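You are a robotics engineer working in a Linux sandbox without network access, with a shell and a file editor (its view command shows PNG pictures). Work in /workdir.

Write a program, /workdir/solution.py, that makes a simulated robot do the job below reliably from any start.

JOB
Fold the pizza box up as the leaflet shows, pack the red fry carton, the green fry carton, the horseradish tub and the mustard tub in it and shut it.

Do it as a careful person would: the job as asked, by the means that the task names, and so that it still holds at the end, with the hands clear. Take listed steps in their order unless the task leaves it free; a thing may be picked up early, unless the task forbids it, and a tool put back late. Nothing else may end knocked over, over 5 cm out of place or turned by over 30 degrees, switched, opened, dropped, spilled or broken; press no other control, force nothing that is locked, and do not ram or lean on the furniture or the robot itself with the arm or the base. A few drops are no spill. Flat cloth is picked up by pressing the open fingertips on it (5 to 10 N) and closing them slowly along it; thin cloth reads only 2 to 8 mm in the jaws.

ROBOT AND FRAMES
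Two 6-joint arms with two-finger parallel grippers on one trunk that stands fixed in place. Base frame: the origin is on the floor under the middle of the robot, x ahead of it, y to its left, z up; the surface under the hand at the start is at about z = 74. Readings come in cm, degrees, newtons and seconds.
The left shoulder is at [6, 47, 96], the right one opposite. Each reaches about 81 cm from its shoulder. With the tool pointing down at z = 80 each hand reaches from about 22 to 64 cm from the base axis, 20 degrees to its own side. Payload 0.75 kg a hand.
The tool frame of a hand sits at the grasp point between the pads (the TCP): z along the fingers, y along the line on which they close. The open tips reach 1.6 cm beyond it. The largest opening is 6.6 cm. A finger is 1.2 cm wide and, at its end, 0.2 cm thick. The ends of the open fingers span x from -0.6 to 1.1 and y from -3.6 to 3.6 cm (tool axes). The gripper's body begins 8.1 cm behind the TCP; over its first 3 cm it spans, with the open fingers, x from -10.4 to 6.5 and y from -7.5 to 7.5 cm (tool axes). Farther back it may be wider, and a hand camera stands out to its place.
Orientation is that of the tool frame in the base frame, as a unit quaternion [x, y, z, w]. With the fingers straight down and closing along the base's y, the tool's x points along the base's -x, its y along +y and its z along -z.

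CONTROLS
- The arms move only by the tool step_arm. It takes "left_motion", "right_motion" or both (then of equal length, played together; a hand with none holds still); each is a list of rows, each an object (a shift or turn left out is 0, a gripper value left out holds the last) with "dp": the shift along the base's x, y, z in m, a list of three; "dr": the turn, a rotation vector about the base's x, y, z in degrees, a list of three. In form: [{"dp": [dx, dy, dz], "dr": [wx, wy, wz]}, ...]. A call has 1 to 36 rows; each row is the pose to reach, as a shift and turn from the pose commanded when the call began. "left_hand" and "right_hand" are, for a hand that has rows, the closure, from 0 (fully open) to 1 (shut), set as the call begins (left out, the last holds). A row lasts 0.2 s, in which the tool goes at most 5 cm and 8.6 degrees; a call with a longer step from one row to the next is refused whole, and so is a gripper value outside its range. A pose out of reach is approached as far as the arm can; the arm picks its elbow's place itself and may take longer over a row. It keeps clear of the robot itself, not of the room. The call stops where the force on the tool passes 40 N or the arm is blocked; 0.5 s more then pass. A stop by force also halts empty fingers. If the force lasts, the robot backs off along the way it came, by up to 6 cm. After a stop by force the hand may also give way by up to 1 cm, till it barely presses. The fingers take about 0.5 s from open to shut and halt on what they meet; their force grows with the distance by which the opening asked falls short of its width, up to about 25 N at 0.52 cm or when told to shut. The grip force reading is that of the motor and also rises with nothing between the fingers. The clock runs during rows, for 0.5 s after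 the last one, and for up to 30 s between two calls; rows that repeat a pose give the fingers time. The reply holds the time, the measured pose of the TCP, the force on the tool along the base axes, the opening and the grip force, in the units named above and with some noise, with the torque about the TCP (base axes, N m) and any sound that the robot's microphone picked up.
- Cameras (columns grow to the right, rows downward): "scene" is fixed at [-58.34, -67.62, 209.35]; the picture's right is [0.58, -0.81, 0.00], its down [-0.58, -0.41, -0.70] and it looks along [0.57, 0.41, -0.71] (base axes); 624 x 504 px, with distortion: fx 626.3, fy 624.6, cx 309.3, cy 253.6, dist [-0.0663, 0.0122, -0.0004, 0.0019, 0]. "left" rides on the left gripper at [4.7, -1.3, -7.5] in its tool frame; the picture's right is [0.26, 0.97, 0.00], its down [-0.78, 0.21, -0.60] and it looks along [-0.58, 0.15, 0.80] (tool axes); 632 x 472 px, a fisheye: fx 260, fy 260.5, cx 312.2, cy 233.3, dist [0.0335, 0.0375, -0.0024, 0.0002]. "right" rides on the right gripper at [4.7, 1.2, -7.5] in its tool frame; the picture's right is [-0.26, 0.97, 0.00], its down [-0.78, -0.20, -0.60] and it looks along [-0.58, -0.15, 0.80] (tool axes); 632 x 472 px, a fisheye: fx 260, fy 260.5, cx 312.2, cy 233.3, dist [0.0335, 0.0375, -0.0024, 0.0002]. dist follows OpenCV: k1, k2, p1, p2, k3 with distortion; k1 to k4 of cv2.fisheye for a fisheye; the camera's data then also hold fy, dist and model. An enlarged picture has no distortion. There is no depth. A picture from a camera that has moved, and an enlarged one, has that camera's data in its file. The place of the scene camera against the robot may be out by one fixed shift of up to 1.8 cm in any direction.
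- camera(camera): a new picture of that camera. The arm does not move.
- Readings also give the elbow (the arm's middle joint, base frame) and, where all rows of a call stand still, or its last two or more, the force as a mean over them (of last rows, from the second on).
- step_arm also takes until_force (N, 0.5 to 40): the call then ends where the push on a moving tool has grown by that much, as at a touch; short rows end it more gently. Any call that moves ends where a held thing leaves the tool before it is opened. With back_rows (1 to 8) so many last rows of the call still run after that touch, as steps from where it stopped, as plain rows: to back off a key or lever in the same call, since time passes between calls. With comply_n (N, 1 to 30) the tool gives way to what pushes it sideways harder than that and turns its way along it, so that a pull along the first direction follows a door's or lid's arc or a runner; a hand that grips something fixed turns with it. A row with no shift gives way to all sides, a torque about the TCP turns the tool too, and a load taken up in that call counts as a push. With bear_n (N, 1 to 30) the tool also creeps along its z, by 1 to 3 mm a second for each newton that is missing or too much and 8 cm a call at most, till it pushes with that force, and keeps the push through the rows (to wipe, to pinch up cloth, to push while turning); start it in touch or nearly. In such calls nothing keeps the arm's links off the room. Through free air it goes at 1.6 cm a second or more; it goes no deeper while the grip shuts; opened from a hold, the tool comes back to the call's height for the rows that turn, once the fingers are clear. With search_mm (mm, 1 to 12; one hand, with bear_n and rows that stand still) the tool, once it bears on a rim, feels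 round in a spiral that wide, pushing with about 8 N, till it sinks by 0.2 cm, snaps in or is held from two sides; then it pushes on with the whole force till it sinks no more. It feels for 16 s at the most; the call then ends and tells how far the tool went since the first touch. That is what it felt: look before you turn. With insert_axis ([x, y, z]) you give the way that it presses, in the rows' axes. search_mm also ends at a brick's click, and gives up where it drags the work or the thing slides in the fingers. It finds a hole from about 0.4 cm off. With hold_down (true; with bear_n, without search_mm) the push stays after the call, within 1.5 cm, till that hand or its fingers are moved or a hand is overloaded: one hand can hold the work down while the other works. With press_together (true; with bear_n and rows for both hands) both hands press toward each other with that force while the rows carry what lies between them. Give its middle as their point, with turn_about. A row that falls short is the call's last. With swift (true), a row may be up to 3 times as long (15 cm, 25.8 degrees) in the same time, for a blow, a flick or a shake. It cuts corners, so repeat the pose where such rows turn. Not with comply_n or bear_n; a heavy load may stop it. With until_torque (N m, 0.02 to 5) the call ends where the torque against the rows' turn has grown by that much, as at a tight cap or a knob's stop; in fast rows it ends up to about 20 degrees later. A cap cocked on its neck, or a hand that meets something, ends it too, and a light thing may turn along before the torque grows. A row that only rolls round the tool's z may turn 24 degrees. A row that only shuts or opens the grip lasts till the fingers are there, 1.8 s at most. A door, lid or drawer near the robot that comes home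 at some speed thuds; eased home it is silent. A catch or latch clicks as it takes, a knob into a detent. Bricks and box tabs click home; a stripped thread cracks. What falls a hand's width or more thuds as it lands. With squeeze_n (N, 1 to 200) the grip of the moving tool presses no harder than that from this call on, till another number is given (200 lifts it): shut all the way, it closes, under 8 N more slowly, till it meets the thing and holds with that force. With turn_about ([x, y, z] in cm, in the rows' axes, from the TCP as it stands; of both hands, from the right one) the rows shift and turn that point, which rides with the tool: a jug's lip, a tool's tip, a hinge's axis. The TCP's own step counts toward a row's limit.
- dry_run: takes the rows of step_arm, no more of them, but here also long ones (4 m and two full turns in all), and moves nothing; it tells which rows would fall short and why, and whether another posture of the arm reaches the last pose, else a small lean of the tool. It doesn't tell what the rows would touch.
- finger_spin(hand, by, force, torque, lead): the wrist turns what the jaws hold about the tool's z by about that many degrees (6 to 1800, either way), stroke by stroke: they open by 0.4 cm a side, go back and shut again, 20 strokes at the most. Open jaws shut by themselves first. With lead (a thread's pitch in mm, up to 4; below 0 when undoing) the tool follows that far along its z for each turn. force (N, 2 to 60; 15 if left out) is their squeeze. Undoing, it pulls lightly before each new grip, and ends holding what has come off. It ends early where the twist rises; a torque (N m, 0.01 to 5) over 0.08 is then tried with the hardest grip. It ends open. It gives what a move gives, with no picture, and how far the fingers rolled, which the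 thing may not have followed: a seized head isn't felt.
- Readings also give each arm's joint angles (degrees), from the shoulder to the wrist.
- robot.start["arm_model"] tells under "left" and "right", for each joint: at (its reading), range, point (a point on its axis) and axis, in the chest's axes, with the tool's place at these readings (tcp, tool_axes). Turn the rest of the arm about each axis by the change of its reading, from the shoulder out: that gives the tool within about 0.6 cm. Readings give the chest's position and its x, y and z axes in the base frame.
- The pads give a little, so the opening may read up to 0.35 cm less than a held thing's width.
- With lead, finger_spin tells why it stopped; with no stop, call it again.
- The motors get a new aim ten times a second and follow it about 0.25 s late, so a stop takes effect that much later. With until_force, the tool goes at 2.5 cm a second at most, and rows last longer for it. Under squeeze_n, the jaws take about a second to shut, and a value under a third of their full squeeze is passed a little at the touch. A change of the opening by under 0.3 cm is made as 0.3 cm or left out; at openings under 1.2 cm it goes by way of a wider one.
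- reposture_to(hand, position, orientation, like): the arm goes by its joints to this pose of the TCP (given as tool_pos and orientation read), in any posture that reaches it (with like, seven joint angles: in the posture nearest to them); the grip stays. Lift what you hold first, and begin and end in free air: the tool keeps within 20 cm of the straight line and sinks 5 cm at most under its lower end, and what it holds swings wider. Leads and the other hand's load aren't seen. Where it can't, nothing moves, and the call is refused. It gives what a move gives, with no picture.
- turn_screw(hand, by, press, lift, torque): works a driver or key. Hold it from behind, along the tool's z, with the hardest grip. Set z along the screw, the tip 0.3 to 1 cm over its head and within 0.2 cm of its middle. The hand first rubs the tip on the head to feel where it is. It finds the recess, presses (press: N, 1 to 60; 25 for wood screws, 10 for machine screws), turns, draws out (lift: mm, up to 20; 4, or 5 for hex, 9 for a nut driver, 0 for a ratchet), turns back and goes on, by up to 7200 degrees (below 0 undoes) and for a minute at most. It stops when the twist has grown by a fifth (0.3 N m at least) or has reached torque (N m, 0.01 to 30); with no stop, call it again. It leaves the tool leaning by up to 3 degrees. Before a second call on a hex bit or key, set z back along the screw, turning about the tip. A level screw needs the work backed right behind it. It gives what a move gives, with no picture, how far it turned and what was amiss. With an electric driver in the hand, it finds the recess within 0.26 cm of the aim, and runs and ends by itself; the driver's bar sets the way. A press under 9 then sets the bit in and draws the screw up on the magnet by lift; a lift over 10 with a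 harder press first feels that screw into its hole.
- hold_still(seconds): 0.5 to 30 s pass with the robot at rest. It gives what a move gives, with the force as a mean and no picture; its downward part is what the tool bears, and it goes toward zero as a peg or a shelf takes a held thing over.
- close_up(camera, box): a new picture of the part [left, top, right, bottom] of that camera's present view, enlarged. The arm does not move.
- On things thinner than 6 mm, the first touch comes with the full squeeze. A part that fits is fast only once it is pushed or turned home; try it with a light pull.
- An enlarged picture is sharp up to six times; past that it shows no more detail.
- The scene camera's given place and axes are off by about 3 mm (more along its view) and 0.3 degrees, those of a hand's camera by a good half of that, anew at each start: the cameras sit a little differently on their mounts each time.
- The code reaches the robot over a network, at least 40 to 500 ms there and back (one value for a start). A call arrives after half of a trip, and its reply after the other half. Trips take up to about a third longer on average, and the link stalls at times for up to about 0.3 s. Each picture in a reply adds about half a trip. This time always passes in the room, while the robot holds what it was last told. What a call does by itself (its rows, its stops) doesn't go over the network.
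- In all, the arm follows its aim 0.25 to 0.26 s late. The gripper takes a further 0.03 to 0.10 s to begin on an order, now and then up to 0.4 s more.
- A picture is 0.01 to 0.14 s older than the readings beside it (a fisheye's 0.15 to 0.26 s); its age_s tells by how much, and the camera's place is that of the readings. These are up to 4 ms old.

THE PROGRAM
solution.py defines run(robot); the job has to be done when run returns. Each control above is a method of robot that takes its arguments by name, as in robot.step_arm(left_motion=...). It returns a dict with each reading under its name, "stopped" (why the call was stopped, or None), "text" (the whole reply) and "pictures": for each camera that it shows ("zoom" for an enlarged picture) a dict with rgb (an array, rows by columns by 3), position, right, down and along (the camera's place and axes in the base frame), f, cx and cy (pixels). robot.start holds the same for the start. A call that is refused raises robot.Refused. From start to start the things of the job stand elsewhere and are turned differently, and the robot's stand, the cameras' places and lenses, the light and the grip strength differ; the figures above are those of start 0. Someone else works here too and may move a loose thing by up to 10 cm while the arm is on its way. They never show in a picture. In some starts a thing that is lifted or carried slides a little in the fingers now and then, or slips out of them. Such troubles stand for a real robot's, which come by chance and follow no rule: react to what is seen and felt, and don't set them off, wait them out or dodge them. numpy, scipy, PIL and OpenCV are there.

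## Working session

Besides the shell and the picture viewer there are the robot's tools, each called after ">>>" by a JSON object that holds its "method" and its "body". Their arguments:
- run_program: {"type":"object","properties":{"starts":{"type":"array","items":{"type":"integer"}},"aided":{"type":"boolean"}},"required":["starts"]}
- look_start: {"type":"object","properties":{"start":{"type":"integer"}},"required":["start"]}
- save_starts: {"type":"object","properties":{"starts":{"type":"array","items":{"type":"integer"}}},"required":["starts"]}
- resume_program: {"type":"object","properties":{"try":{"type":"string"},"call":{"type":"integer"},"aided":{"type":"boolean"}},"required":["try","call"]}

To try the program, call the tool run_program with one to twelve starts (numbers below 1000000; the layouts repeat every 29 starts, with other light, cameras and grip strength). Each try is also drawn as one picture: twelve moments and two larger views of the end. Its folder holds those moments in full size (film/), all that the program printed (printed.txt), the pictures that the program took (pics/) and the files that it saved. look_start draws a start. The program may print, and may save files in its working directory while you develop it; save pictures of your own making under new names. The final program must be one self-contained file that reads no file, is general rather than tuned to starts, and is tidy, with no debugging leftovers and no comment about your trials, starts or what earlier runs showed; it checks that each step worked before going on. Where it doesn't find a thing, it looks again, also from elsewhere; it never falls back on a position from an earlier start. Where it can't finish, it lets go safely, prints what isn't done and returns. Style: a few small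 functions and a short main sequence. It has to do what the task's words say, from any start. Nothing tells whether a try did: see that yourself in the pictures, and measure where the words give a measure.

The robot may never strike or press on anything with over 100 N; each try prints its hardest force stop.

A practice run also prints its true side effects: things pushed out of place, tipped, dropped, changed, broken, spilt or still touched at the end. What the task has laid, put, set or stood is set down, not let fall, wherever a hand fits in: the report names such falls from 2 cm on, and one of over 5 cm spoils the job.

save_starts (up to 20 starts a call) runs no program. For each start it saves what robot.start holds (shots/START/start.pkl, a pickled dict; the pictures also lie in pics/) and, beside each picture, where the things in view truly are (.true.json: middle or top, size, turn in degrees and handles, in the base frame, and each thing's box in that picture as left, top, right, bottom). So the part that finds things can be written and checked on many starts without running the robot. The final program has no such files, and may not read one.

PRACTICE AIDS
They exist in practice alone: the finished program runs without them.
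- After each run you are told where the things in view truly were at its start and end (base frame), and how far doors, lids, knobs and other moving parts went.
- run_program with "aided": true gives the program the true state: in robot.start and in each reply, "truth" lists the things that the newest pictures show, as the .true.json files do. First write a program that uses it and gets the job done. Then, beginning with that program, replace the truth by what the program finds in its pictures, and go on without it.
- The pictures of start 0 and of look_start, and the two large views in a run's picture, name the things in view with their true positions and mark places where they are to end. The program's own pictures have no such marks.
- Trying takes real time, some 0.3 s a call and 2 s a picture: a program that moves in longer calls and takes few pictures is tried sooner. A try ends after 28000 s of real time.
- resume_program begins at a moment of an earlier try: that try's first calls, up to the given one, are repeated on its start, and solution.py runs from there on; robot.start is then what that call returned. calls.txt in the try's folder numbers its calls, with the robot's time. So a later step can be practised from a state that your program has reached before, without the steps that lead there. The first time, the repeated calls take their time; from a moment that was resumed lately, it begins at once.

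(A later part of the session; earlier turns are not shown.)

```bash
cd /workdir/s && cat e_survey.py && sed -n 1,230p f_fold.py
```

```text
# ---------------------------------------------------------------- finding everything

LEAFLET = np.array([(x - 1.5, y, min(2.2 * x, 4.5 * (20 - x))) for x in np.arange(0, 20, 0.8) for y in range(-21, 22, 2)])


def find_blank(rig, views):
    """Searches for the flat blank either way round and keeps the one whose outline the views bear out."""
    image, outlines, found = plan_view(views, 'box', grid()), [np.array(panel[3]) for panel in PANELS.values()], []
    for first in (-90, 90):
        rig.box, rig.scene_error, rig.arms[0].error, rig.arms[1].error = (
            Box(search(image, grid(), outlines, range(first, first + 180, 6))[1]), np.zeros(6), np.zeros(15), np.zeros(15))
        share = fit(rig, views, (4, 3, 2, 1.2, 0.7, 0.4), (3, 3, 6), arms=1, scene=1).mean()
        found.append((share, rig.box, rig.scene_error, rig.arms[0].error, rig.arms[1].error))
    share, rig.box, rig.scene_error, rig.arms[0].error, rig.arms[1].error = max(found, key=lambda entry: entry[0])
    return share > 0.6


def calibrate(rig, views):
    """Looks at the blank from several postures, to learn how arms and cameras differ from their readings."""
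    x, y = min(rig.box.place[0] - 6, 38), carry(rig.box.floor, 8 * Y)[1]
    for ahead, aside, up, tilt, yaw in ((0, 17, 12, 0, 65), (1, 15, 10, 30, 0), (3, 18, 11, 0, 100)):
        for arm in rig.arms:
            axes = turn(arm.sign * np.array([tilt, 0, yaw])) @ np.diag([-1.0, 1, -1])
            across = np.clip(y + 2 - arm.sign * aside - arm.shoulder[1], -43, 43)
            travel(rig, arm, pose((x + ahead, arm.shoulder[1] + across, TABLE + up), axes))
            rig.wait(0.5)
            views.append(hand_view(rig, arm))
    views += overview(rig)
    views.append(close_view(rig, rig.box.points(), 3))
    return fit(rig, views, (2, 1.2, 0.7, 0.4, 0.3), (1, 1, 2), arms=1, scene=1)


def overview(rig, lookout=(27, 38)):
    """Views of the whole table, with the hands out of the way."""
    for arm in rig.arms:
        park(rig, arm, *lookout)
    halves = [close_view(rig, grid((52, 25 * s), (25, 25), 10).reshape(-1, 3), 12) for s in SIGNS]
    return halves + [hand_view(rig, arm) for arm in rig.arms]


def find(rig, name, views, *area):
    """Notes where a thing is, if the views show it in the given area."""
    kind, was = KINDS[name], rig.items.get(name, np.eye(4))
    score, (x, y, yaw) = spot(views, name, grid(*area, height=kind.height))
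    found = score > kind.score * (1 if len(views) == 1 else 1.27)
    if found:
        yaw0 = np.degrees(np.arctan2(was[1, 0], was[0, 0]))
        inside = np.abs(carry(inv(rig.box.floor), (x, y, TABLE))[:2]).max() < 9
        rig.items[name] = standing(x, y, yaw0 + ((yaw - yaw0 + 90) % 180 - 90) * (kind is CARTON), CARD * inside)
    say('find', name, round(score, 2), np.array([x, y, yaw]))
    return found


def find_anywhere(rig, name):
    for lookout in ((27, 38), (40, 45), (38, 18)):
        if find(rig, name, overview(rig, lookout)):
            return
    raise Failed(f'the {name} is not to be seen')


def locate(rig, name, arm):
    """Looks for a thing from the hand that is over it, and further afield if it is not there."""
    views, middle = [hand_view(rig, arm)], rig.items[name][:2, 3]
    if not find(rig, name, views, middle, (10, 10), 0.2):
        views.append(close_view(rig, rig.items[name][None, :3, 3], 20))
        if not find(rig, name, views, middle, (20, 20), 0.4):
            find_anywhere(rig, name)


def chart(rig, views):
    """Notes the table's near edge, and all else that stands about as points to keep clear of."""
    points = grid(step=1)
    table, pale = (plan_view(views, name, points) for name in ('table', 'pale'))
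    blank, things = (cKDTree(known[:, :2]).query(points[..., :2])[0] for known in (rig.box.points(), clutter(rig)))
    unknown = (blank > 1.5) & (things > 3.5)
    rows = np.array([row[35:-15][clear[35:-15]].mean() for row, clear in zip(table[:30], unknown)])
    rig.edge = points[np.argmax(rows[4:] + rows[3:-1] - rows[1:-3] - rows[:-4]) + 2, 0, 0] - 0.5
    taken = (cv2.blur(table, (3, 3)) < -0.5) & unknown & (points[..., 0] > rig.edge + 2)
    foot = np.array(both([(1.5, -21), (1.5, 21)]))
    leaflet = carry(standing(*search(pale, points, [foot], range(-24, 25, 2), (points[..., 0] > 50) & (np.abs(points[..., 1]) < 30))[1]), LEAFLET)
    rig.fixed = np.r_[leaflet, points[taken & (cv2.blur(pale, (3, 3)) < 0.3)][::2] + 3 * Z]
    rig.barred = np.r_[leaflet, points[taken | (points[..., 0] < rig.edge + 1)]][:, :2]


def survey(rig):
    views = [View(rig, rig.scene)] + [View(rig, rig.robot.start['pictures'][arm.name], arm) for arm in rig.arms]
    for _ in range(3):
        if find_blank(rig, views):
            shares = calibrate(rig, views)
            say('shares', shares, [a.error for a in rig.arms], rig.scene_error, rig.box.place)
            if np.median(shares) > 0.6:
                break
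        views = overview(rig)
    else:
        raise Failed('the flat box is not to be seen')
    for arm in rig.arms:
        arm.learnt = arm.error
    for name in KINDS:
        if not find(rig, name, views):
            find_anywhere(rig, name)
    chart(rig, views)


# ---------------------------------------------------------------- holding and sliding

def release(rig):
    if rig.held:
        lift_off(rig, rig.held[0])
        rig.held = None


def hold(rig, arm, spot, away, press, coming=({},), bearings=range(0, 360, 15)):
    """Presses the box down at a spot, the hand as far towards away (box axes) as can be and clear of the coming folds."""
    def at(bearing, lean, flip, height=0.0):
        return rig.box.floor @ leaning(np.add(spot, height * Z), bearing, lean, flip)

    def cost(bearing, lean, flip):
        return lean / 15 - (carry(inv(rig.box.floor) @ at(bearing, lean, flip), PALM[:, :3]) @ away - PALM[:, 3]).min() / 2

    if rig.held and rig.held[:2] == (arm, spot) and arm.push.any():
        return
    release(rig)
    drag(rig, 1.8)
    things = np.concatenate([clutter(rig)] + [rig.box.bent(angles).points() for angles in coming])
    _, option = choose(rig, [arm], list(product(bearings, (15, 25, 35, 45, 55), SIGNS)), lambda *o: [at(*o), at(*o, 7)], things, cost, alone=True)
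    say('hold', option)
    if room(rig, arm, arm.solve(at(*option, 2.1)), things, OPEN, FINGERS) < 0.5:
        park(rig, rig.other(arm))
    approach(rig, arm, lambda: at(*option, 2.1), OPEN)
    rig.move(arm, [at(*option, 0.5), (at(*option), -Z * press)], speed=1)
    rig.held = arm, spot, away, press, coming, bearings


def steady(rig):
    """A stop of either arm takes the push off the holding hand; this puts it back."""
    if rig.held:
        hold(rig, *rig.held)


def slide(rig, spots, where, goal, width, press, look=None):
    """Slides a thing over the table to the frame goal, each of the given arms pressing on one of its spots."""
    def at(spot, bearing, lean, flip, share=0.0, height=0.0):
        return nudge(where(), gap(where(), goal) * share) @ leaning(spot + height * Z, bearing, lean, flip)

    def way(option):
        pull = at(*option, 1)[:3, 3] - at(*option)[:3, 3]
        pull = 0.4 * press * pull / max(1, np.linalg.norm(pull)) - press * Z
        return [at(*option, 0, 1.3), at(*option, 0, 0.5)] + [(at(*option), -press * Z * k / 3) for k in (1, 2, 3)] + [
            (at(*option, share), pull) for share in np.linspace(0, 1, count)]

    chosen = {}
    for arm in spots:
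        options = product(spots[arm], range(0, 360, 15), (0, 15, 30) if width == OPEN else (20, 30, 38, 45, 50), SIGNS)
        _, chosen[arm] = choose(rig, [arm], list(options), lambda *o: [at(*o, 0, 3), at(*o), at(*o, 1), at(*o, 1, 3)], around(rig),
                                lambda spot, bearing, lean, flip: lean / 10 + np.linalg.norm(spot - spots[arm][0]) / 8, alone=True)
        say('slide', arm.name, chosen[arm])
        if not approach(rig, arm, lambda: at(*chosen[arm], 0, 2.1), width, look, 1.8):
            return False
    count = 3 + int(max(np.linalg.norm(gap(at(*option), at(*option, 1))[:3]) for option in chosen.values()))
    rig.play({arm: arm.plan(way(option), 9, 20) for arm, option in chosen.items()}, rest=2)
    lift_off(rig, *chosen)
    return True


def drag(rig, slack=1.2):
    """Brings the box to its station; while the lid lies flat, a second hand on it turns the box as well."""
    flat, front = max(rig.box.angles['side', s] for s in SIGNS) < 10, rig.front
    spots = {front: [y * Y + 0.4 * Z for y in ((-4, 2, -12, -18) if flat else (0, 4, -3, -5))
                     if cdist(carry(rig.box.floor, [y * Y]), clutter(rig)).min() > 4]}
    if rig.box.angles['back'] < 10:
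        spots[rig.other(front)] = [y * Y + 0.4 * Z for y in (27, 30, 22)]
    for slack in (slack, 1.2, 1.5, 1.8, 1.8, 1.8, 1.8):
        goal = standing(*rig.station[:2], rig.station[2] if len(spots) > 1 else rig.box.place[2])
        off = gap(rig.box.floor, goal)
        if not spots[front] or np.linalg.norm(off[:3]) < slack and abs(off[5]) < 3 * slack:
            return
        release(rig)
        park(rig, rig.other(front))
        if slide(rig, spots, lambda: rig.box.floor, goal, OPEN, 8):
            rig.box = Box(rig.box.place + 0.85 * off[[0, 1, 5]], rig.box.angles)
            observe(rig, eyes=list(spots))
            tell(rig, 'dragged')
    raise Failed('the box does not slide')


# ---------------------------------------------------------------- folding

def prying(H, inset, flip, tilt, level, width=OPEN, height=CARD / 2):
    return astride(H, np.array([-inset, 0, height]), level, -width / 2, flip, tilt)


def pry(rig, arm, name, length, lifted, inset, along, flip, tilt):
    """Lifts a flat panel: one fingertip bears on the card behind its crease, the other takes the edge, and the hand rocks back."""
    for level in (88, 88, 87.3, 88.7) * 2:
        def at(*more):
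            return prying(rig.box.crease(name, along), inset, flip, tilt, *more)

        def rocking(rise, width, press):
            return at(level + rise, width), along_axes(rig.box.crease(name), (-3, 0, -press))

        approach(rig, arm, lambda: at(level, OPEN, 1.5), OPEN)
        held = rig.move(arm, [at(level, OPEN, 0.5), (at(level), -19 * Z)], speed=1)
        held = held and rig.move(arm, [rocking(0, length + inset - 0.15, 19)], grip=length - 1.2, squeeze_n=11, rest=6)
        tell(rig, 'taken', arm.width)
        for rises in ((1, 2, 4, 6, 8, 10, 12, 15, 18, 21), range(24, 43, 3)):
            press = 18 if rises[0] == 1 or np.linalg.norm(arm.force) < 27 else 11
            held = held and rig.move(arm, [rocking(rise, arm.width, press) for rise in rises]) and arm.width > length - 1.0
        if held:
            rig.move(arm, [rocking(rise, arm.width, 7) for rise in (38, 33, 28)])
            rig.move(arm, [at(level + 24, OPEN, 0.6), at(level, OPEN, 0.7), at(level, OPEN, 3)], grip=OPEN, squeeze_n=200)
        else:
            rig.move(arm, [shifted(arm.tool(), 3 * Z)], grip=OPEN, squeeze_n=200)
        observe(rig, lifted if held else {}, [arm], 0)
        steady(rig)
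        tell(rig, 'pried', held)
        if held:
            return
    raise Failed('a panel would not come off the table')


def raise_side(rig, arm, name):
    """Pries a side wall off the table and pushes it so far over that it springs back to upright."""
    inset, s = 6 - WALL, name[1]
    hold(rig, rig.other(arm), (-2.2 * s, 5.5, 0.4), Y, 15, [{('side', 1): 90, ('side', -1): 90}])

    def at(along, flip, tilt, tip):
        return astride(rig.box.crease(name, along), tip, np.interp(tip[2], (0, 3), (88.5, 90)), OPEN / 2, flip, tilt)

    def poses(along, flip, tilt):
        return [prying(rig.box.crease(name, along), inset, flip, tilt, level) for level in (130, 88.5)] + [at(along, flip, tilt, arc(WALL, a)) for a in (90, 150)]

    def pushing(angle):
        tip = arc(WALL, angle) - (0.06, 0, 1.3 - angle / 200) if angle < 90 else arc(WALL - 0.8, angle) + arc(CARD / 2, angle - 90)
        across = np.interp(angle, (20, 90, 130), (2, 4, 6))
        inward = 1 + across * np.tan(np.radians(60 - angle)) if angle < 60 else 0
        return at(*option, tip), along_axes(rig.box.crease(name), arc(across, angle + 90) - arc(inward, angle))

    _, option = choose(rig, [arm], list(product((-3 * s, -5 * s, -7 * s), SIGNS, range(-25, 26, 5))), poses, around(rig),
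                       lambda along, flip, tilt: abs(tilt) / 5 + abs(along) / 2)
    say('panel', name, option)
    if rig.box.angles[name] < 12:
        pry(rig, arm, name, WALL, {name: 22}, inset, *option)
    travel(rig, arm, at(*option, np.array([WALL + 0.4, 0, 2.8])), OPEN)
    rig.settle(arm, at(*option, np.array([WALL + 0.4, 0, 2.8])))
    rig.move(arm, [at(*option, np.array([WALL + 0.3, 0, 0.4]))], speed=1)
    if rig.move(arm, [pushing(angle) for angle in np.linspace(19, 150, 20)], speed=1, rest=1):
        rig.insist(arm, -Z)
        tell(rig, 'top', arm.force.round(), arm.push)
        rig.wait(15)
    rig.move(arm, [at(*option, arc(WALL - 0.7, angle)) for angle in np.linspace(130, 75, 5)] + [at(*option, np.array([1.5, 0, 7]))], speed=1.5)
    if observe(rig, {name: 88}, [arm]).angles[name] < 65:
        return False
    observe(rig, {(ear, s): -20 for ear in ('front ear', 'back ear')}, [arm], 0)
    return True


def fold_ear(rig, arm, name):
    """Takes a front ear from above and turns it so far that it springs back square to its wall."""
    hold(rig, rig.other(arm), (0, 5.5, 0.4), Y, 15)
    side = PANELS[name][0]
    end = np.sign(rig.box.bent({side: 90}).crease(name)[2, 1])

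    def at(flip, angle, box=None):
        H = (box or rig.box.bent({side: 90})).crease(name, 3.2 * end)
        return slanting(H, arc(3.4, angle), angle, 0, end, flip)

    def over():
        return pose(at(flip, rig.box.angles[name], rig.box)[:3, 3], at(flip, 20)[:3, :3])

    _, (flip,) = choose(rig, [arm], [(1,), (-1,)], lambda flip: [at(flip, a) for a in (20, 60, 100, 157)], around(rig))
    approach(rig, arm, lambda: shifted(over(), 3 * Z), 4.5)
    rig.move(arm, [over(), at(flip, 20)], speed=1.5)
    rig.move(arm, [at(flip, 20)], grip=0, squeeze_n=10, rest=5)
    rig.move(arm, [at(flip, a) for a in np.linspace(20, 157, 24)[1:]], spin=6.5, rest=6)
    rig.wait(5)
    pinched = arm.width > 0.1
    tell(rig, 'ear top', arm.width)
    rig.move(arm, [at(flip, a) for a in np.linspace(157, 90, 12)[1:]], spin=6.5)
    rig.move(arm, [shifted(at(flip, 90), up * Z) for up in (0, 0, 0, 4)], grip=2.5, squeeze_n=200)
    return observe(rig, {name: 89 if pinched else 20}, [arm], 0 if pinched else ANY).angles[name] > 65


def rolled(front, fold, radius=3.5):
    """A point on the inner wall's outer face and the way to push it, in the front crease's frame, for a fold of up to 180 over the wall's top."""
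    box = Box((0, 0, 0), {'front': front, 'top': min(fold, 90), 'inner': max(0, fold - 90)})
    tip = arc(radius, box.angles['inner']) + arc(CARD / 2, box.angles['inner'] - 90)
    return carry(inv(box.crease('front')) @ box.crease('inner'), tip), arc(1, front + fold + 90)


def raise_front(rig, arm, name):
    """Pries the front's end off the table, gets under it and pushes the wall up and its top over."""
    hold(rig, rig.other(arm), (0, 5.5, 0.4), Y, 15)
    way = [(np.array([11.9, 0, 3]), 0 * Z, 85), (np.array([11.8, 0, 0.1]), 0 * Z, 65), (np.array([9.9, 0, 0.1]), 0 * Z, 58)]
    way += [(*rolled(front, 22, np.interp(front, (20, 70), (3.5, 2))), max(58, front)) for front in np.linspace(20, 90, 8)]
    way += [(*rolled(90, fold, 2), 90) for fold in np.linspace(22, 95, 6)[1:]]

    def poses(flip, tilt):
        return [astride(rig.box.crease(name), tip, elevation, OPEN / 2, flip, tilt) for tip, _, elevation in way]

    _, option = choose(rig, [arm], list(product(SIGNS, range(-20, 21, 10))), lambda *o: poses(*o)[::2], around(rig), lambda flip, tilt: abs(tilt) / 10)
    say('sweep', option)
    if rig.box.frames['inner'][2, 2] > np.cos(np.radians(12)):
        pry(rig, arm, 'top', 5.89, {'inner': 14}, 0.2, 0, *option)
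    first, *path = poses(*option)
    travel(rig, arm, first, OPEN)
    rig.settle(arm, first)
    pushes = [along_axes(rig.box.crease(name), (2 if k < 10 else 8) * push) for k, (_, push, _) in enumerate(way[1:])]
    rig.move(arm, list(zip(path, pushes)), speed=1.2, rest=6)
    tell(rig, 'sweep', arm.force.round())
    rig.move(arm, path[:9:-1] + [shifted(path[10], 3 * Z)], speed=1.5)
    return observe(rig, {name: 47, 'top': 39, 'inner': 16}, [arm]).angles[name] > 30


def roll_front(rig, arm, name):
    """Folds the inner wall down between the fingers, squeezes the double wall and draws it down till the tabs click."""
    hold(rig, rig.other(arm), (0, 5.5, 0.4), Y, 15)

    def at(flip, tip, width, push=0, elevation=90):
        return astride(rig.box.crease('front'), np.array(tip, float), elevation, -width / 2, flip), -push * Z

    _, (flip,) = choose(rig, [arm], [(1,), (-1,)], lambda flip: [at(flip, tip, OPEN)[0] for tip in ((5, 0, 8), (-4, 0, 6), (-4, 0, 1))], clutter(rig))
    def raising():
        if rig.box.angles['top'] + rig.box.angles['inner'] < 88:
            return [at(flip, rolled(50, 50)[0] + 3 * X, OPEN)] + [at(flip, rolled(a, a)[0], OPEN, 3 * (a > 70), 105 - 0.3 * a) for a in np.linspace(50, 90, 6)]
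        return [at(flip, tip + arc(OPEN, 145), OPEN, 0, 55) for tip in (arc(10, 43), arc(3.8, 30), arc(3.8, 60), arc(3.8, 88))]

    approach(rig, arm, lambda: raising()[0][0], OPEN)
    folded = (rig.move(arm, raising()[1:], speed=1.5)
              and rig.move(arm, [at(flip, rolled(90, 100)[0], 4.6, 3, 78)], grip=4.6, speed=0.5)
              and rig.move(arm, [at(flip, (-3.9, 0, 3), 4.4, 5)], speed=0.7))
    if folded:
        rig.move(arm, [at(flip, (-1.6, 0, 0.6), 2, 8), at(flip, (-0.8, 0, 0.8), 1, 3)], speed=0.6, grip=0, squeeze_n=14, rest=2)
    tell(rig, 'closed', arm.width, arm.force.round())
```

```bash
cd /workdir/s && sed -n 230,460p f_fold.py
```

```text
    tell(rig, 'closed', arm.width, arm.force.round())
    rig.clicks = 0
    for squeeze in (9, 13, 17):
        if not 0.5 < arm.width < 3.5:
            break
        for push in (0, -5, 5, -5, 0):
            rig.move(arm, [at(flip, (-arm.width, 0, 1), arm.width + 0.15, push)], grip=0, squeeze_n=200, rest=2)
            tell(rig, 'squeezed', arm.width, arm.force.round())
            if arm.width < 0.95:
                break
        for push in range(16, 45, 7):
            if not rig.clicks and arm.width > 0.5 and arm.force[2] < 28 and arm.tool()[2, 3] > TABLE + 2:
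                rig.move(arm, [at(flip, (-0.85, 0, 0.5), 1, push)], grip=0, squeeze_n=squeeze, rest=1)
                tell(rig, 'pushed', push, arm.width, arm.force.round())
        rig.move(arm, [at(flip, (-0.85, 0, 0.5), 1)])
        if rig.clicks:
            break
        rig.move(arm, [at(flip, (-1.2, 0, 1.2), 1.7)], grip=1.7, squeeze_n=200, rest=1)
    T = at(flip, (-0.85, 0, 0.8), 1)[0] if rig.clicks else arm.tool()
    rig.move(arm, [T, T, T, shifted(T, 7 * Z)], grip=4 if rig.clicks else OPEN, squeeze_n=200)
    if rig.clicks:
        locked = {'front': 89.5, 'top': 81.5, 'inner': 98, **{(part, s): 90 for part in ('side', 'front ear') for s in SIGNS}}
        rig.box = rig.box.bent(locked)
    observe(rig, {} if rig.clicks else {'front': 54, 'top': 50, 'inner': 50}, [arm])
    return rig.clicks > 0


def push_ear(rig, arm, name):
    """Pushes a back ear round with the shut fingers, far enough that it stays square to its wall."""
    hold(rig, rig.other(arm), (0, -1, 0.4), -Y, 15)
    start = rig.box.angles[name] - 22

    def at(bearing, lean, flip, angle):
        H = rig.box.crease(name, 3.9 * np.sign(rig.box.crease(name)[2, 1]))
        T, normal = leaning(carry(H, arc(4, angle)), bearing, lean, flip), along_axes(H, arc(1, angle + 90))
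        thickness = CARD / 2 + np.abs(normal @ T[:3, :3]) @ (0.6, 0.35, 0.7)
        return shifted(T, 0.8 * T[:3, 2] - thickness * normal), 2 * normal * (angle > start)

    _, option = choose(rig, [arm], list(product(range(0, 360, 30), (0, 10, 20, 30, 40, 50), SIGNS)), lambda *o: [at(*o, a)[0] for a in (start, 60, 157)],
                       around(rig), lambda bearing, lean, flip: lean / 12)
    say('ear', option)
    approach(rig, arm, lambda: shifted(at(*option, start)[0], 2.5 * Z), 0)
    sweep = [at(*option, a) for a in np.linspace(start, 157, 16)]
    rig.move(arm, sweep[:5], speed=1.2, rest=1)
    arm.learn()
    rig.move(arm, sweep[5:], speed=1.2, rest=20)
    tell(rig, 'ear top')
    over = shifted(at(*option, 70)[0], 4 * Z)
    rig.move(arm, [at(*option, a)[0] for a in (135, 112, 90, 70)] + [over], speed=1.5)
    rig.move(arm, [over], grip=OPEN, rest=2)
    return observe(rig, {name: 96}, [arm]).angles[name] > 65


def raise_lid(rig, arm, name):
    """Pries the flap off the table, gets under the lid and pushes the back wall up."""
    hold(rig, rig.other(arm), (0, -1, 0.4), -Y, 15)
    way = [(np.array([28.9, 0, 3]), 85), (np.array([28.6, 0, 0.5]), 65), (np.array([26.0, 0, 0.5]), 50)]
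    way += [(arc(25.7, angle), 50) for angle in (*np.linspace(5, 104, 12), 90, 75, 60)] + [(arc(30, 52), 50)]

    def poses(flip, tilt):
        return [astride(rig.box.crease(name), tip, elevation, OPEN / 2, flip, tilt) for tip, elevation in way]

    if rig.box.frames['flap'][2, 2] > np.cos(np.radians(12)):
        _, option = choose(rig, [arm], list(product((0, -3, 3), SIGNS, range(-20, 21, 10))),
                           lambda along, *o: [prying(rig.box.crease('flap', along), 1.3, *o, level) for level in (130, 88.5)],
                           around(rig), lambda along, flip, tilt: abs(along) / 2 + abs(tilt) / 10)
        say('lid pry', option)
        pry(rig, arm, 'flap', 4.51, {'flap': 23}, 1.3, *option)
    _, option = choose(rig, [arm], list(product(SIGNS, range(-40, 41, 10))), lambda *o: poses(*o)[::2], clutter(rig), lambda flip, tilt: abs(tilt) / 10)
    say('lid sweep', option)
    first, *path = poses(*option)
    travel(rig, arm, first, OPEN)
    rig.settle(arm, first)
    rig.move(arm, path[:14], speed=1.5)
    rig.wait(10)
    rig.move(arm, path[14:])
    return observe(rig, {name: 34}, [arm]).frames['lid'][2, 2] < np.cos(np.radians(20))


def bend(rig, arm, name, alongs, end, tilts, top):
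    """Takes a panel that stands free by its faces and rolls it round its crease; tells whether it stayed in the jaws."""
    start = rig.box.angles[name]

    def at(flip, tilt, along, angle, out=0.0):
        return slanting(rig.box.crease(name), arc(3 - tilt / 150, angle, along), angle, tilt, end, flip, 0, out)

    _, option = choose(rig, [arm], list(product(SIGNS, tilts, alongs)), lambda *o: [at(*o, start, 4)] + [at(*o, a) for a in np.linspace(start, top, 4)],
                       clutter(rig), lambda flip, tilt, along: abs(tilt - tilts[0]) / 10 + abs(along - alongs[0]) / 3)
    say('bend', name, option)
    approach(rig, arm, lambda: at(*option, start, 4), OPEN)
    rig.move(arm, [at(*option, start)], speed=1.5)
    rig.move(arm, [at(*option, start)], grip=0, squeeze_n=200, rest=2)
    tell(rig, 'pinched', arm.width)
    rig.move(arm, [at(*option, a) for a in np.linspace(start, top, 20)[1:]], spin=7, rest=15)
    tell(rig, 'rolled', arm.width, arm.force.round())
    pinched = arm.width > 0.1
    rig.move(arm, [at(*option, a) for a in np.linspace(top, 75, 8)[1:]], spin=7)
    rig.move(arm, [at(*option, 75, out) for out in (0, 0, 0, 4.5)], grip=2.5)
    return pinched


def crimp(rig, arm, name):
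    """Bites a bent wing flat against the lid, so that it stays square when it is let go; tells whether both were in the jaws."""
    def at(flip, tilt, angle, width, inset, lift=2.0, out=0.0):
        return slanting(rig.box.crease(name, 6 * name[1]), np.array([-inset, 0, lift]), angle, -tilt, name[1], flip, width / 2, out)

    def poses(*option):
        return [at(*option, *stop) for stop in ((135, 5.4, 1.3, -1.7, 6), (135, 5.4, 1.3, -1.7), (135, 5.4, 1.4, -0.5), (157, 3.7, 3.3, -0.5))]

    _, option = choose(rig, [arm], list(product(SIGNS, (25, 15, 5, 0))), poses, np.r_[clutter(rig), carry(rig.box.frames['flap'], SHEETS['flap'])],
                       lambda flip, tilt: max(0, tilt - (5 if flip == name[1] else 15)) / 5 + 2 * rig.tried.count((name, (flip, tilt))))
    rig.tried.append((name, option))
    say('crimp', name, option)
    approach(rig, arm, lambda: at(*option, 135, 5.4, 1.3, -1.7, 6), 5.4)
    rig.move(arm, [at(*option, 135, 5.4, 1.3, -1.7), at(*option, 135, 5.4, 1.4)], speed=1.5)
    for angle, width, inset in ((145, 4.6, 2.3), (155, 3.8, 3.4)):
        rig.move(arm, [at(*option, angle, width, inset)], grip=width, speed=0.6, rest=1)
        tell(rig, 'biting')
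    rig.move(arm, [at(*option, 167, 1, 3.4)], grip=0, speed=0.4, rest=15)
    tell(rig, 'shut', arm.width, arm.force.round())
    bitten = 0.35 < arm.width < 1.3
    rig.move(arm, [at(*option, 155, OPEN, 2.3, -0.8, out) for out in (0, 0, 6)], grip=OPEN, speed=1.5)
    return bitten


def fold_wing(rig, arm, name):
    hold(rig, rig.other(arm), (0, 5, 0.4), -0.3 * Y, 20)
    if rig.box.angles[name] < 55:
        felt = bend(rig, arm, name, (4.6 * name[1],), name[1], (20, 10, 30, 0), 128)
        observe(rig, {name: 70 if felt else 30, 'flap': 0}, [arm], 0 if felt else ANY)
        steady(rig)
        tell(rig, 'bent')
    if rig.box.angles[name] < 55:
        return False
    felt = crimp(rig, arm, name)
    return observe(rig, {name: 98 if felt else 70}, [arm], 28).angles[name] > 85


def fold_flap(rig, arm, name):
    """The flap is left springy: pressing on the front wall, it is what keeps the box shut."""
    hold(rig, rig.other(arm), (0, -1, 0.4), -Y, 15)
    felt = bend(rig, arm, name, (0, -2 * arm.sign, -4 * arm.sign), -arm.sign, (70, 80, 75, 65, 60, 90), 116)
    return observe(rig, {name: 64 if felt else 20}, [arm], 0 if felt else ANY).angles[name] > 50


def lid_way(back, lid):
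    """Fingertip, elevation, its offset and the grip for the stops that take the lid from the given angles down onto the box.
    A fresh lid crease is stiff and carries the back wall up with it; once it has been bent, the wall is raised by itself."""
    def on_lid(back, lid, radius, off=0.3, width=OPEN):
        tip = arc(5.31, back) + arc(radius, back + lid) + arc(off, back + lid - 90)
        return tip, max(25, np.degrees(np.arcsin(np.clip(-tip[0] / OPEN, 0, 1)))), -width / 2, width

    if lid < 15:
        way = [on_lid(back, lid, 20, 5, 0), on_lid(back, lid, 16.5, 2.5, 0)]
        way += [on_lid(angle, lid, radius, 0.8, 0) for angle, radius in np.linspace((back, 16.5), (70, 13), 5)]
        way += [on_lid(70, 0, 8, 0.8, 0), on_lid(76, 0, 10), on_lid(76, 0, 5.9)] + [on_lid(90, angle, 5.9) for angle in (0, 12, 25, 35)]
    else:
        way = [(np.array([x, 0, z]), 45, 0, 0) for x, z in ((13, 3), (9, 0.6), (4.3, 0.6))]
        way += [(arc(4.4, angle) + arc(0.4, angle - 90), 45, 0, 0) for angle in range(30, 91, 20)]
        way += [(arc(4.4, 89), 37, width / 2, width) for width in (1.5, 3.2, 4.9)]
    return way + [on_lid(90, angle, 5.9) for angle in (45, 58, 72, 83, 89, 94)]


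def lower_lid(rig, arm):
    """Pushes the lid over with one finger while the other comes to back the box; gives the poses that go on to shut it."""
    way = lid_way(rig.box.angles['back'], rig.box.angles['lid'])

    def poses(flip, tilt):
        return [astride(rig.box.crease('back'), *stop[:3], flip, tilt) for stop in way]

    _, option = choose(rig, [arm], list(product(SIGNS, range(-40, 41, 10))), poses, clutter(rig), lambda flip, tilt: abs(tilt) / 10)
    say('shut', option)
    approach(rig, arm, lambda: poses(*option)[0], 0)
    path = poses(*option)
    for T, stop in zip(path[1:-4], way[1:]):
        if not rig.move(arm, [T], speed=1.2, grip=stop[3], rest=1):
            raise Failed('the lid does not come over')
        tell(rig, 'lid', arm.force.round(), rig.other(arm).force.round())
    return path[-4:]


def shut(rig, arm, name):
    """Lowers the lid with one hand while the other tucks the flap in behind the front wall."""
    helper = rig.other(arm)
    hold(rig, helper, (0, -9.55, 5.6), 0 * Y, 10, [{'back': 90, name: angle} for angle in (35, 45, 55, 65)], [270])
    low, lower, deeper, home = lower_lid(rig, arm)
    rig.held = None
    rig.move(helper, [shifted(helper.tool(), along_axes(rig.box.floor, shift)) for shift in ((0, 0, 0.6), (0, -6, 2))])
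    rig.move(arm, [low], speed=0.5, rest=1)
    rig.box = rig.box.bent({'back': 90})
    box = observe(rig, {name: 67}, [helper], 0)
    tell(rig, 'let go')
    hinge = np.array([-19.3, 0, 5.31])
    fold, touch = carry(inv(box.crease('front')) @ box.crease('flap'), [0 * X, arc(3.7, box.angles['flap'])])
    slope = np.degrees(np.arctan2(*(fold - hinge)[::-2])) - 10
    stops = [touch + (2, 0, 0.7), touch + (0.5, 0, 0.2)]
    stops += [hinge + arc(*polar) for polar in ((17, slope), (17, 4), (17.1, 1.2), (17.9, 2.2), (20, 4), (25, 9))]

    def tucking(flip, tilt):
        return [astride(box.crease('front'), tip, 25, 0, flip, tilt) for tip in stops]

    _, option = choose(rig, [helper], list(product(SIGNS, range(-40, 41, 10))), tucking, clutter(rig), lambda flip, tilt: abs(tilt) / 10)
    say('tuck', option)
    first, *tuck = tucking(*option)
    travel(rig, helper, first, 0)
    rig.settle(helper, first)
    rig.move(helper, tuck[:2], speed=0.5, rest=2)
    tell(rig, 'tucking', helper.force.round())
    rig.play({helper: helper.plan(tuck[2:4], 0.5), arm: arm.plan([lower], 0.15)}, rest=2)
    tell(rig, 'tucking', helper.force.round())
    rig.play({helper: helper.plan(tuck[4:5], 0.2), arm: arm.plan([(deeper, -3 * Z)], 0.2)}, rest=2)
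    tell(rig, 'tucking', helper.force.round())
    rig.move(helper, tuck[5:], speed=1)
    rig.move(arm, [(home, -8 * Z)], speed=0.4, rest=25)
    tell(rig, 'tucking', helper.force.round())
    rig.move(arm, [shifted(home, along_axes(box.floor, shift)) for shift in ((0, 0.3, 0.5), (0, 8, 16))])
    park(rig, arm)
    park(rig, helper)
    rig.box = rig.box.bent({'flap': 86})
    box = observe(rig, {'back': 88, name: 93}, rig.arms)
    if box.angles['back'] + box.angles[name] > 173:
        return True
    observe(rig, {'back': 52, name: 54, 'flap': 45}, rig.arms)
    return False
```

```bash
cd /workdir/s && cat g_pack.py h_main.py i_run.py dev.py
```

```text
# ---------------------------------------------------------------- moving the things

REACH = 57


def reach(arm, T):
    return np.linalg.norm((T[:3, 3] - arm.shoulder)[:2])


def nearer(rig, T):
    return min(rig.arms, key=lambda arm: reach(arm, T))


def handy(rig, name):
    """Whether a thing can be taken from above, being neither too far off nor too near the robot's platform."""
    T = rig.items[name]
    return reach(nearer(rig, T), T) < REACH and T[0, 3] > KINDS[name].nearest


def gripping(T, spin, lean, flip):
    return T @ leaning(0.45 * Z, spin, lean, flip)


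def carrying(rig, arm, name, A, B):
    """The lowest way from the grip A to over the grip B that keeps the load and the hand clear of everything."""
    things, load = around(rig, name), carry(inv(A) @ rig.items[name], np.r_[TOPS[name], TOPS[name] * (1, 1, 0)])
    tree, card = cKDTree(things), cKDTree(rig.box.points())
    for height, part, bulge, share in product(np.arange(3, 24, 2.5), (0.75, 0.5), (0, 5, -5, 9), (0.5, 0.2, 0.8)):
        up = shifted(A, height * Z)
        middle = nudge(up, gap(A, B) * (part, part, 0, share, share, share) + (bulge, 0, 0, 0, 0, 0))
        stops = [shifted(A, 3 * Z), up, middle, shifted(B, min(height, 10) * Z)]
        way = [nudge(P, gap(P, Q) * k / 7) for P, Q in zip(stops, stops[1:]) for k in range(8)]
        if all(card.query(carry(T, load))[0].min() > 0.5 for T in way[:8]) and all(tree.query(carry(T, load))[0].min() > 1.8 for T in way[7:]):
            readings = [arm.solve(T) for T in way]
            if all(q is not None for q in readings) and all(room(rig, arm, q, things) > 0 for q in readings[7:]):
                return stops
    raise Failed(f'there is no free way for the {name}')


def slipped(rig, arm, name, grasp):
    """How far a thing has slid sideways in the fingers from the given frame in the tool."""
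    middle = carry(arm.tool() @ grasp, KINDS[name].height * Z)
    score, place = spot([hand_view(rig, arm)], name, grid(middle[:2], (9, 9), 0.15, middle[2] - TABLE))
    slip, across = np.r_[place[:2] - middle[:2], 0], unit(np.cross(arm.tool()[:3, 1], Z))
    say('slipped', name, round(score, 2), slip, slip @ across)
    return across * (slip @ across) * (score > 0.6 and 0.5 < abs(slip @ across) < 2.5)


def set_down(rig, arm, T):
    rig.move(arm, [shifted(T, 1.5 * Z), (T, -Z)], speed=1.2, rest=2)
    return arm.tool()[2, 3] < T[2, 3] + 1.8


def deliver(rig, arm, name, way, start, end):
    """Carries what was taken at the grip start to the grip end, or back if it does not go down there; tells whether it arrived."""
    with suppress(Failed, rig.robot.Refused):
        if rig.move(arm, way, speed=2, spin=5, rest=1) and arm.width > 2:
            tell(rig, 'over', arm.width)
            rig.settle(arm, way[-1])
            if np.linalg.norm(end[:3, 3] - rig.box.floor[:3, 3]) < 9:
                observe(rig, eyes=[arm])
            end = shifted(end, -slipped(rig, arm, name, inv(start) @ rig.items[name]))
            rig.settle(arm, shifted(end, (way[-1][2, 3] - end[2, 3]) * Z))
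            if set_down(rig, arm, end):
                return arm.width > 2
    if arm.width > 2:
        nearest = np.argmin([np.linalg.norm(gap(T, arm.tool())[:3]) for T in way])
        rig.move(arm, way[nearest::-1], speed=2, spin=5)
        set_down(rig, arm, start)
    return False


def transfer(rig, name, goal):
    """Takes a thing from above and sets it down at the frame goal."""
    kind, arm, things = KINDS[name], nearer(rig, rig.items[name]), around(rig, name)

    def ends(spin, end, lean, flip):
        return gripping(rig.items[name], spin, lean, flip), gripping(goal, end, lean, flip)

    def poses(*option):
        A, B = ends(*option)
        return [A, shifted(A, 8 * Z), shifted(B, 8 * Z), B]

    def cost(spin, end, lean, flip):
        A, B = ends(spin, end, lean, flip)
        return lean / 15 + abs(gap(A, B)[5]) / 300 + 2 * max(0, 2 - cdist(carry(A, [(0.3, 3.8, 1), (0.3, -3.8, 1)]), things).min())

    park(rig, rig.other(arm))
    _, option = choose(rig, [arm], list(product(kind.turns, (0, 180), (0, 10, 20, 30), SIGNS)), poses, things, cost)
    if not approach(rig, arm, lambda: shifted(ends(*option)[0], 5 * Z), OPEN, lambda: locate(rig, name, arm), 3):
        return
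    start, end = ends(*option)
    way = carrying(rig, arm, name, start, end)
    say('transfer', name, option, way[2][:3, 3])
    rig.move(arm, [shifted(start, 2.5 * Z), start], speed=1.2, rest=1)
    rig.move(arm, [start], grip=0, squeeze_n=10, rest=6)
    tell(rig, 'gripped', arm.width)
    if abs(arm.width - kind.width + 0.2) < 0.5 and deliver(rig, arm, name, way, start, end):
        rig.items[name] = goal
    T = arm.tool(arm.goal)
    rig.move(arm, [T, T, T, T, shifted(T, 7 * Z)], grip=kind.width + 0.8, squeeze_n=200, speed=1.5)
    locate(rig, name, arm)
    tell(rig, 'set down')


def stations(rig):
    """Where the box is to stand for folding and for packing; it keeps the way round that it lies."""
    way, ahead = -np.sign(rig.box.floor[1, 1]), max(36, rig.edge + 7.5)
    return (max(39.5, rig.edge + 9), 10 * way, 90 + 90 * way), (ahead, 0.8 + (2.6 - (ahead - 36) / 3) * way, 90 + 90 * way)


def work_area(rig):
    """Points on the table that the blank on its way to be folded and the fingers at its ends will take up."""
    flat, station = Box((0, 0, 0)).points() - TABLE * Z, standing(*stations(rig)[0])
    swept = [carry(nudge(rig.box.floor, gap(rig.box.floor, station) * share), flat) for share in np.linspace(0, 1, 7)]
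    return np.concatenate([*swept, carry(station, np.r_[filled(both([(3, -25), (3, -20)])), filled(both([(3, 36), (3, 41.5)]))])])[:, :2]


def open_lid(rig):
    """The points on the table that the lid will overhang once the box stands ready for packing."""
    lid = Box(stations(rig)[1], {'back': 34, 'flap': 63, ('wing', 1): 95, ('wing', -1): 95}).points()
    return lid[lid[:, 2] > TABLE + 7, :2]


def covered(rig, name):
    """Whether the open lid will be in the way of taking a thing."""
    T, lid = rig.items[name], open_lid(rig)
    return cdist(T[None, :2, 3], lid).min() < 7.8 or cdist(carry(T, TOPS[name])[:, :2], lid).min() < 1.2


def free_spot(rig, name, area, sliding):
    """The best place for a thing on its side of the table, near and easy to take it from, and whether that is clear of the area."""
    T, lid = rig.items[name], open_lid(rig)
    things, needed = cKDTree(np.r_[clutter(rig, name)[:, :2], rig.barred]), cKDTree(np.r_[area, lid])
    shifts = np.array(list(product(range(-30, 36), range(-50, 51))))
    places = T[:2, 3] + shifts
    distance = np.linalg.norm(places - nearer(rig, T).shoulder[:2], axis=1)
    ease = np.min([cdist(places, lid).min(1) - 8.3, REACH - 0.5 - distance, distance - 21, places[:, 0] - KINDS[name].nearest - 0.8,
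                   60 - np.abs(places[:, 1]), things.query(places)[0] - 2.5], 0)
    shifts, ease, found = shifts[ease > 0], ease[ease > 0], []
    for yaw in (0,) if sliding or KINDS[name] is TUB else range(-90, 90, 10):
        turned = pose(T[:3, 3], turn(Z * yaw) @ T[:3, :3])
        apart, clear = (tree.query(carry(turned, TOPS[name])[:, :2] + shifts[:, None])[0].min(1) for tree in (things, needed))
        price = np.linalg.norm(shifts, axis=1) / 12 + abs(yaw) / 200 - np.minimum(ease, 2.5) / 2 - np.minimum(np.minimum(apart, clear), 2.75) \
            + 10 * (clear < 1.1) + 20 * (apart < 0.75)
        found.append((price.min(), shifted(turned, (*shifts[price.argmin()], 0))))
    price, spot = min(found, key=lambda entry: entry[0])
    return spot, price < 5


def make_room(rig, name, area):
    """Carries a thing to a free spot, or for want of one to where the other hand can take it. What is not handy is slid in stages."""
    arm = nearer(rig, rig.items[name])
    if handy(rig, name):
        goal, free = free_spot(rig, name, area, False)
        if not free and rig.box.angles['back'] < 10:
            goal = standing(max(28, rig.edge + 5), 1.5 * arm.sign, 0, CARD)
        say('room', name, rig.items[name][:2, 3], goal[:2, 3])
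        return transfer(rig, name, goal)
    spots = [x * X + KINDS[name].height * Z for x in ((0, 3, -3) if KINDS[name] is CARTON else (0,))]
    park(rig, rig.other(arm))
    for _ in range(5):
        step = gap(rig.items[name], free_spot(rig, name, area, True)[0])
        goal = nudge(rig.items[name], step * min(1, (7 if reach(arm, rig.items[name]) > 69 else 12) / np.linalg.norm(step)))
        say('room', name, rig.items[name][:2, 3], goal[:2, 3])
        if slide(rig, {arm: spots}, lambda: rig.items[name], goal, 2.5, 3, lambda: locate(rig, name, arm)):
            rig.items[name] = goal
            locate(rig, name, arm)
        if handy(rig, name):
            return


def clear_away(rig, name):
    """Sees to it that a thing is not in the way of the folding, nor under the open lid."""
    def clear():
        return cdist(carry(rig.items[name], TOPS[name])[:, :2], area).min() > 0.7 and not covered(rig, name)

    area = work_area(rig)
    for _ in range(2):
        if not clear():
            make_room(rig, name, area)
    return clear()


def shove(rig, name, to):
    """Pushes a carton along the box's floor till its middle is at y = to."""
    start = carry(inv(rig.box.floor), rig.items[name][:3, 3])

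    def at(lean, flip, y, height=1.0):
        return rig.box.floor @ leaning(np.array([start[0], y - 3.3, height]), 270, lean, flip)

    arm = rig.front
    park(rig, rig.other(arm))
    _, option = choose(rig, [arm], list(product((10, 15, 5, 20), SIGNS)), lambda *o: [at(*o, start[1] - 1, 7), at(*o, start[1] - 1), at(*o, to)],
                       around(rig), lambda lean, flip: abs(lean - 10) / 10)
    say('shove', option)
    approach(rig, arm, lambda: at(*option, start[1] - 1, 5), OPEN)
    rig.move(arm, [at(*option, start[1] - 1), at(*option, to)], speed=0.8, rest=2)
    rig.move(arm, [at(*option, to - 0.7), at(*option, to - 0.7, 7)], speed=1.5)
    rig.items[name] = shifted(rig.items[name], along_axes(rig.box.floor, Y * (to - start[1])))
    observe(rig, eyes=[arm])
    locate(rig, name, arm)
    tell(rig, 'shoved')


BERTHS = {  # name: (x, y, yaw) where it is set down in the box, and the y at which it is to end
    'red fry carton': (0, 3.5, 0, 6.3), 'green fry carton': (0, -0.9, 0, 0.9),
    'horseradish tub': (-3.7, -4.9, 90, -4.9), 'mustard tub': (3.7, -4.9, 90, -4.9)}


def pack(rig, name):
    """Sets a thing in the box and pushes it home."""
    x, y, yaw, home = BERTHS[name]

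    def off():
        T = inv(rig.box.floor) @ rig.items[name]
        return np.r_[T[:2, 3] - (x, home), T[1, 0] * (KINDS[name] is CARTON)]

    if KINDS[name] is TUB or np.any(np.abs(off()) > (2.2, 4, 0.4)):
        inside = rig.items[name][2, 3] > TABLE
        if not inside and (covered(rig, name) or not handy(rig, name)):
            rig.station = stations(rig)[0 if covered(rig, name) else 1]
            drag(rig)
            make_room(rig, name, np.r_[rig.box.points(), Box(stations(rig)[1], rig.box.angles).points()][:, :2])
        rig.station = stations(rig)[1]
        drag(rig)
        transfer(rig, name, rig.box.floor @ pose((x, y, CARD), turn(Z * yaw)))
    if KINDS[name] is TUB:
        return np.all(np.abs(off()) < (2.2, 1.2, 1))
    if np.all(np.abs(off()) < (2.2, 4, 0.4)) and (off()[1] < -0.5 or abs(off()[2]) > 0.15):
        shove(rig, name, home)
    return np.all(np.abs(off()) < (2.2, 4, 0.15)) and off()[1] > -0.9


# ---------------------------------------------------------------- the job

def ensure(rig, step, *arguments):
    """Does a step until it is seen or felt to have worked."""
    trouble = 'it did not come right'
    for _ in range(5):
        try:
            done = step(rig, *arguments)
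            tell(rig, 'DONE' if done else 'NOT DONE', step.__name__, arguments[-1])
            if done:
                return
        except (Failed, rig.robot.Refused) as error:
            trouble = error
            tell(rig, 'TROUBLE', repr(error)[:150], traced(error))
            withdraw(rig)
            observe(rig, eyes=rig.arms)
    raise Failed(trouble)


def steps(rig):
    """The leaflet's folds in their order, the packing and the shutting."""
    front, back = rig.front, rig.other(rig.front)
    return [*[(clear_away, name) for name in KINDS],
            *[(raise_side, front, ('side', s)) for s in (-front.sign, front.sign)],
            *[(fold_ear, front, ('front ear', s)) for s in (-front.sign, front.sign)],
            (raise_front, front, 'front'), (roll_front, front, 'inner'),
            *[(push_ear, back, ('back ear', s)) for s in (back.sign, -back.sign)],
            (raise_lid, back, 'back'),
            *[(fold_wing, back, ('wing', s)) for s in (back.sign, -back.sign)],
            (fold_flap, back, 'flap'),
            *[(pack, name) for name in KINDS],
            (shut, back, 'lid')]


def run(robot):
    rig, left = Rig(robot), None
    try:
        survey(rig)
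        rig.front, rig.station = nearer(rig, rig.box.floor @ pose(-40 * Y)), stations(rig)[0]
        left = steps(rig)
        while left:
            ensure(rig, *left[0])
            left.pop(0)
    except (Failed, robot.Refused) as error:
        print(f'Stopped: {error}. Not done:', ', '.join(f'{step[0].__name__} {step[-1]}' for step in left) if left else 'the whole job')
    withdraw(rig)
import pickle, os, time
np.set_printoptions(precision=2,suppress=True,linewidth=200)
NAMES={'front':'front wall','top':'wall top','inner':'inner wall','back':'back wall','lid':'lid','flap':'lid flap'}
for _s,_w in ((1,'right'),(-1,'left')):
    NAMES['side',_s]=_w+' side'; NAMES['wing',_s]=_w+' lid wing'; NAMES['front ear',_s]=_w+' front ear'; NAMES['back ear',_s]=_w+' back ear'
SHORT={k:(k if isinstance(k,str) else {'side':'S','wing':'W','front ear':'FE','back ear':'BE'}[k[0]]+'+-'[k[1]<0]) for k in NAMES}
TRUST=False
def say(*a):
    with open('res.txt','a') as f: print(*a,file=f)
class Spy:
    def __init__(s,robot,truth=None,n=0):
        s.r=robot; s.start=robot.start; s.Refused=robot.Refused; s.truth=truth or {}; s.n=n; s.k=0; s.see(robot.start)
    def see(s,r):
        s.fresh={t['name'].replace('pizza box ',''):t for t in r.get('truth',[])}; s.truth.update(s.fresh)
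        for k,p in r.get('pictures',{}).items(): p['file']='%03d_%s'%(s.n*(r is not s.start),k); p['k']=s.k; s.k+=r is not s.start
        if 'clock' in r: s.clock=r['clock']
        if r.get('stopped'): say('STOP',r['stopped'][:110])
        for l in r.get('text','').split('\n'):
            if any(w in l for w in ('sound','click','thud','heard','short','crack')): say('TEXT',l[:200])
        return r
    def __getattr__(s,k):
        def f(**kw):
            s.n+=1; return s.see(getattr(s.r,k)(**kw))
        return f
def truebox(rig):
    t=rig.robot.truth; b=t['pizza box']
    return Box((*b['centre'][:2],b['yaw']),{k:t[v]['now'] for k,v in NAMES.items() if v in t})
def trueitem(rig,name):
    t=rig.robot.truth[name]; was=rig.items.get(name,np.eye(4)); y0=np.degrees(np.arctan2(was[1,0],was[0,0]))
    return standing(*t['centre'][:2],y0+((t['yaw']-y0)%180-90)*(KINDS[name] is CARTON),t['foot_top_z'][0]-TABLE)
_was={}
def tell(rig,tag,*more):
    if 'pizza box' not in rig.robot.truth: return say(f"[{rig.robot.n} {rig.robot.clock:.0f}s]",tag,*more)
    b=rig.robot.truth['pizza box']; a=truebox(rig).angles
    say(f"[{rig.robot.n} {rig.robot.clock:.0f}s]",tag,*more,'|',*b['centre'],b['yaw'],b['tilt'] or '',*[f"{SHORT[k]}={v:.0f}" for k,v in a.items() if abs(v-_was.get(k,0))>1.5]); _was.update({k:v for k,v in a.items() if abs(v-_was.get(k,0))>1.5})
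def tip(arm,H,off=0): return carry(inv(H),carry(arm.tool(),(0.27,off,1.6)))
def state(rig):
    d={k:v for k,v in rig.__dict__.items() if k not in ('robot','arms','box','greys','held','scene','front')}
    d['items']=dict(d['items'])
    return dict(front=rig.front and rig.front.name,rig=d,arms=[dict(a.__dict__) for a in rig.arms],box=rig.box and (rig.box.place,rig.box.angles),greys={k and k.name:v for k,v in rig.greys.items()},
        held=rig.held and (rig.held[0].name,*rig.held[1:]),scene={**rig.scene,'rgb':rig.scene['rgb'].shape},truth=dict(rig.robot.truth),n=rig.robot.n)
def restore(S,robot=None):
    rig=Rig.__new__(Rig); rig.tried=[]; rig.__dict__.update(S['rig']); rig.items=dict(rig.items); rig.robot=robot; rig.arms=[Arm.__new__(Arm),Arm.__new__(Arm)]
    for a,d in zip(rig.arms,S['arms']): a.__dict__.update(d)
    by={None:None,**{a.name:a for a in rig.arms}}
    rig.box=S['box'] and Box(*S['box']); rig.greys={by[k]:v for k,v in S['greys'].items()}; rig.held=S['held'] and (by[S['held'][0]],*S['held'][1:])
    rig.front=by[S.get('front')]
    rig.scene={**S['scene'],'rgb':np.zeros(S['scene']['rgb'],np.uint8)}
    return rig
def record(rig,kind,views=(),**k):
    with open('rec.pkl','ab') as f: pickle.dump(dict(kind=kind,views=[v.meta for v in views],**k),f)
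def save(rig,tag):
    record(rig,'state',tag=tag,state=state(rig))
def records(run):
    out=[]
    with open(f'/workdir/runs/{run}/rec.pkl','rb') as f:
        while f.peek(1): out.append(pickle.load(f))
    return out
def load(robot,run,n):
    S=[r['state'] for r in records(run) if r['kind'] in ('state','track') and r['state']['n']==n][-1]
    rig=restore(S,Spy(robot,S['truth'],n))
    if 'left_tool_pos' in robot.start: rig.note(robot.start)
    return rig
_view=View.__init__
def _init(s,rig,picture,arm=None):
    _view(s,rig,picture,arm); s.meta=dict(picture={k:v for k,v in picture.items() if k!='rgb'},arm=arm and arm.name,arms=[(a.q.copy(),a.width) for a in rig.arms])
View.__init__=_init
_track,_find,_fit,_chart,_ensure=track,find,fit,chart,ensure
def aided(rig): return rig.robot is not None and 'pizza box' in rig.robot.truth
def traced(e):
    import traceback; return [(x.name,x.lineno) for x in traceback.extract_tb(e.__traceback__)][1:]
def track(rig,views,expect,sure):
    S=state(rig)
    if aided(rig): rig.wait(0.5)
    fresh=dict(rig.robot.fresh); record(rig,'track',views,state=S,expect=expect,sure=sure,truth=fresh)
    share=_track(rig,views,expect,sure); box=rig.box
    if 'pizza box' in fresh:
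        t=truebox(rig); d=box.place-t.place; d[2]=(d[2]+180)%360-180
        bad=[f"{SHORT[k]} {v:.0f}/{t.angles[k]:.0f}" for k,v in box.angles.items() if NAMES[k] in fresh and abs(v-t.angles[k])>(7 if k in expect or k in ('back','lid') else 14)]
        if bad or np.abs(d/(.4,.4,1.5)).max()>1 or share<.7: say('  seen off',rig.robot.n,d,'%.2f'%share,*bad)
    elif expect or share<.7: say('  seen',box.place,'%.2f'%share,*[f"{SHORT[k]}={box.angles[k]:.0f}" for k in expect])
def find(rig,name,views,*area):
    S=state(rig); ok=_find(rig,name,views,*area)
    if aided(rig) and len(views)<6: rig.wait(0.5)
    record(rig,'find',views,state=S,name=name,area=area,truth=dict(rig.robot.truth),fresh=name in rig.robot.fresh)
    if aided(rig) and name in rig.robot.truth:
        T=trueitem(rig,name); t=rig.robot.truth[name]
        say('   true',t['centre'],t['tilt'] or '','in box',carry(inv(truebox(rig).floor),T[:3,3]),'off',gap(T,rig.items[name])[[0,1,5]] if ok else None,'' if name in rig.robot.fresh else 'stale')
        if TRUST: rig.items[name]=T; return True
    return ok
def chart(rig,views):
    record(rig,'chart',views,state=state(rig)); rig.edge=20; _chart(rig,views)
def ensure(rig,step,*a):
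    save(rig,step.__name__); say('--',rig.robot.n,step.__name__,a[-1]); _ensure(rig,step,*a)
_note=Rig.note
def _logged(rig,reply):
    _note(rig,reply)
    if isinstance(rig.robot,Spy):
        with open('log.txt','a') as f: print(rig.robot.n,reply.get('clock'),*[f"{a.name[0]} {a.tool()[:3,3]} e{gap(a.tool(a.goal),a.tool()).round(1)} F{a.force.round()} w{a.width} |" for a in rig.arms],reply.get('stopped') or '',file=f)
    return reply
Rig.note=_logged
def finish(robot,run,n,first):
    rig=load(robot,run,n)
    for step in steps(rig)[first:]: ensure(rig,*step)
    withdraw(rig)
def peek(rig,arm):
    p=close_view(rig,rig.box.points(),8).picture; rig.look(arm.name); rig.wait(0.5); tell(rig,'peek',p['k'],arm.force.round())
main=job=run
def run(robot):
    try: main(Spy(robot))
    except Exception as e:
        import traceback; say('ERROR',repr(e)[:200],[(x.name,x.lineno) for x in traceback.extract_tb(e.__traceback__)][1:])
```

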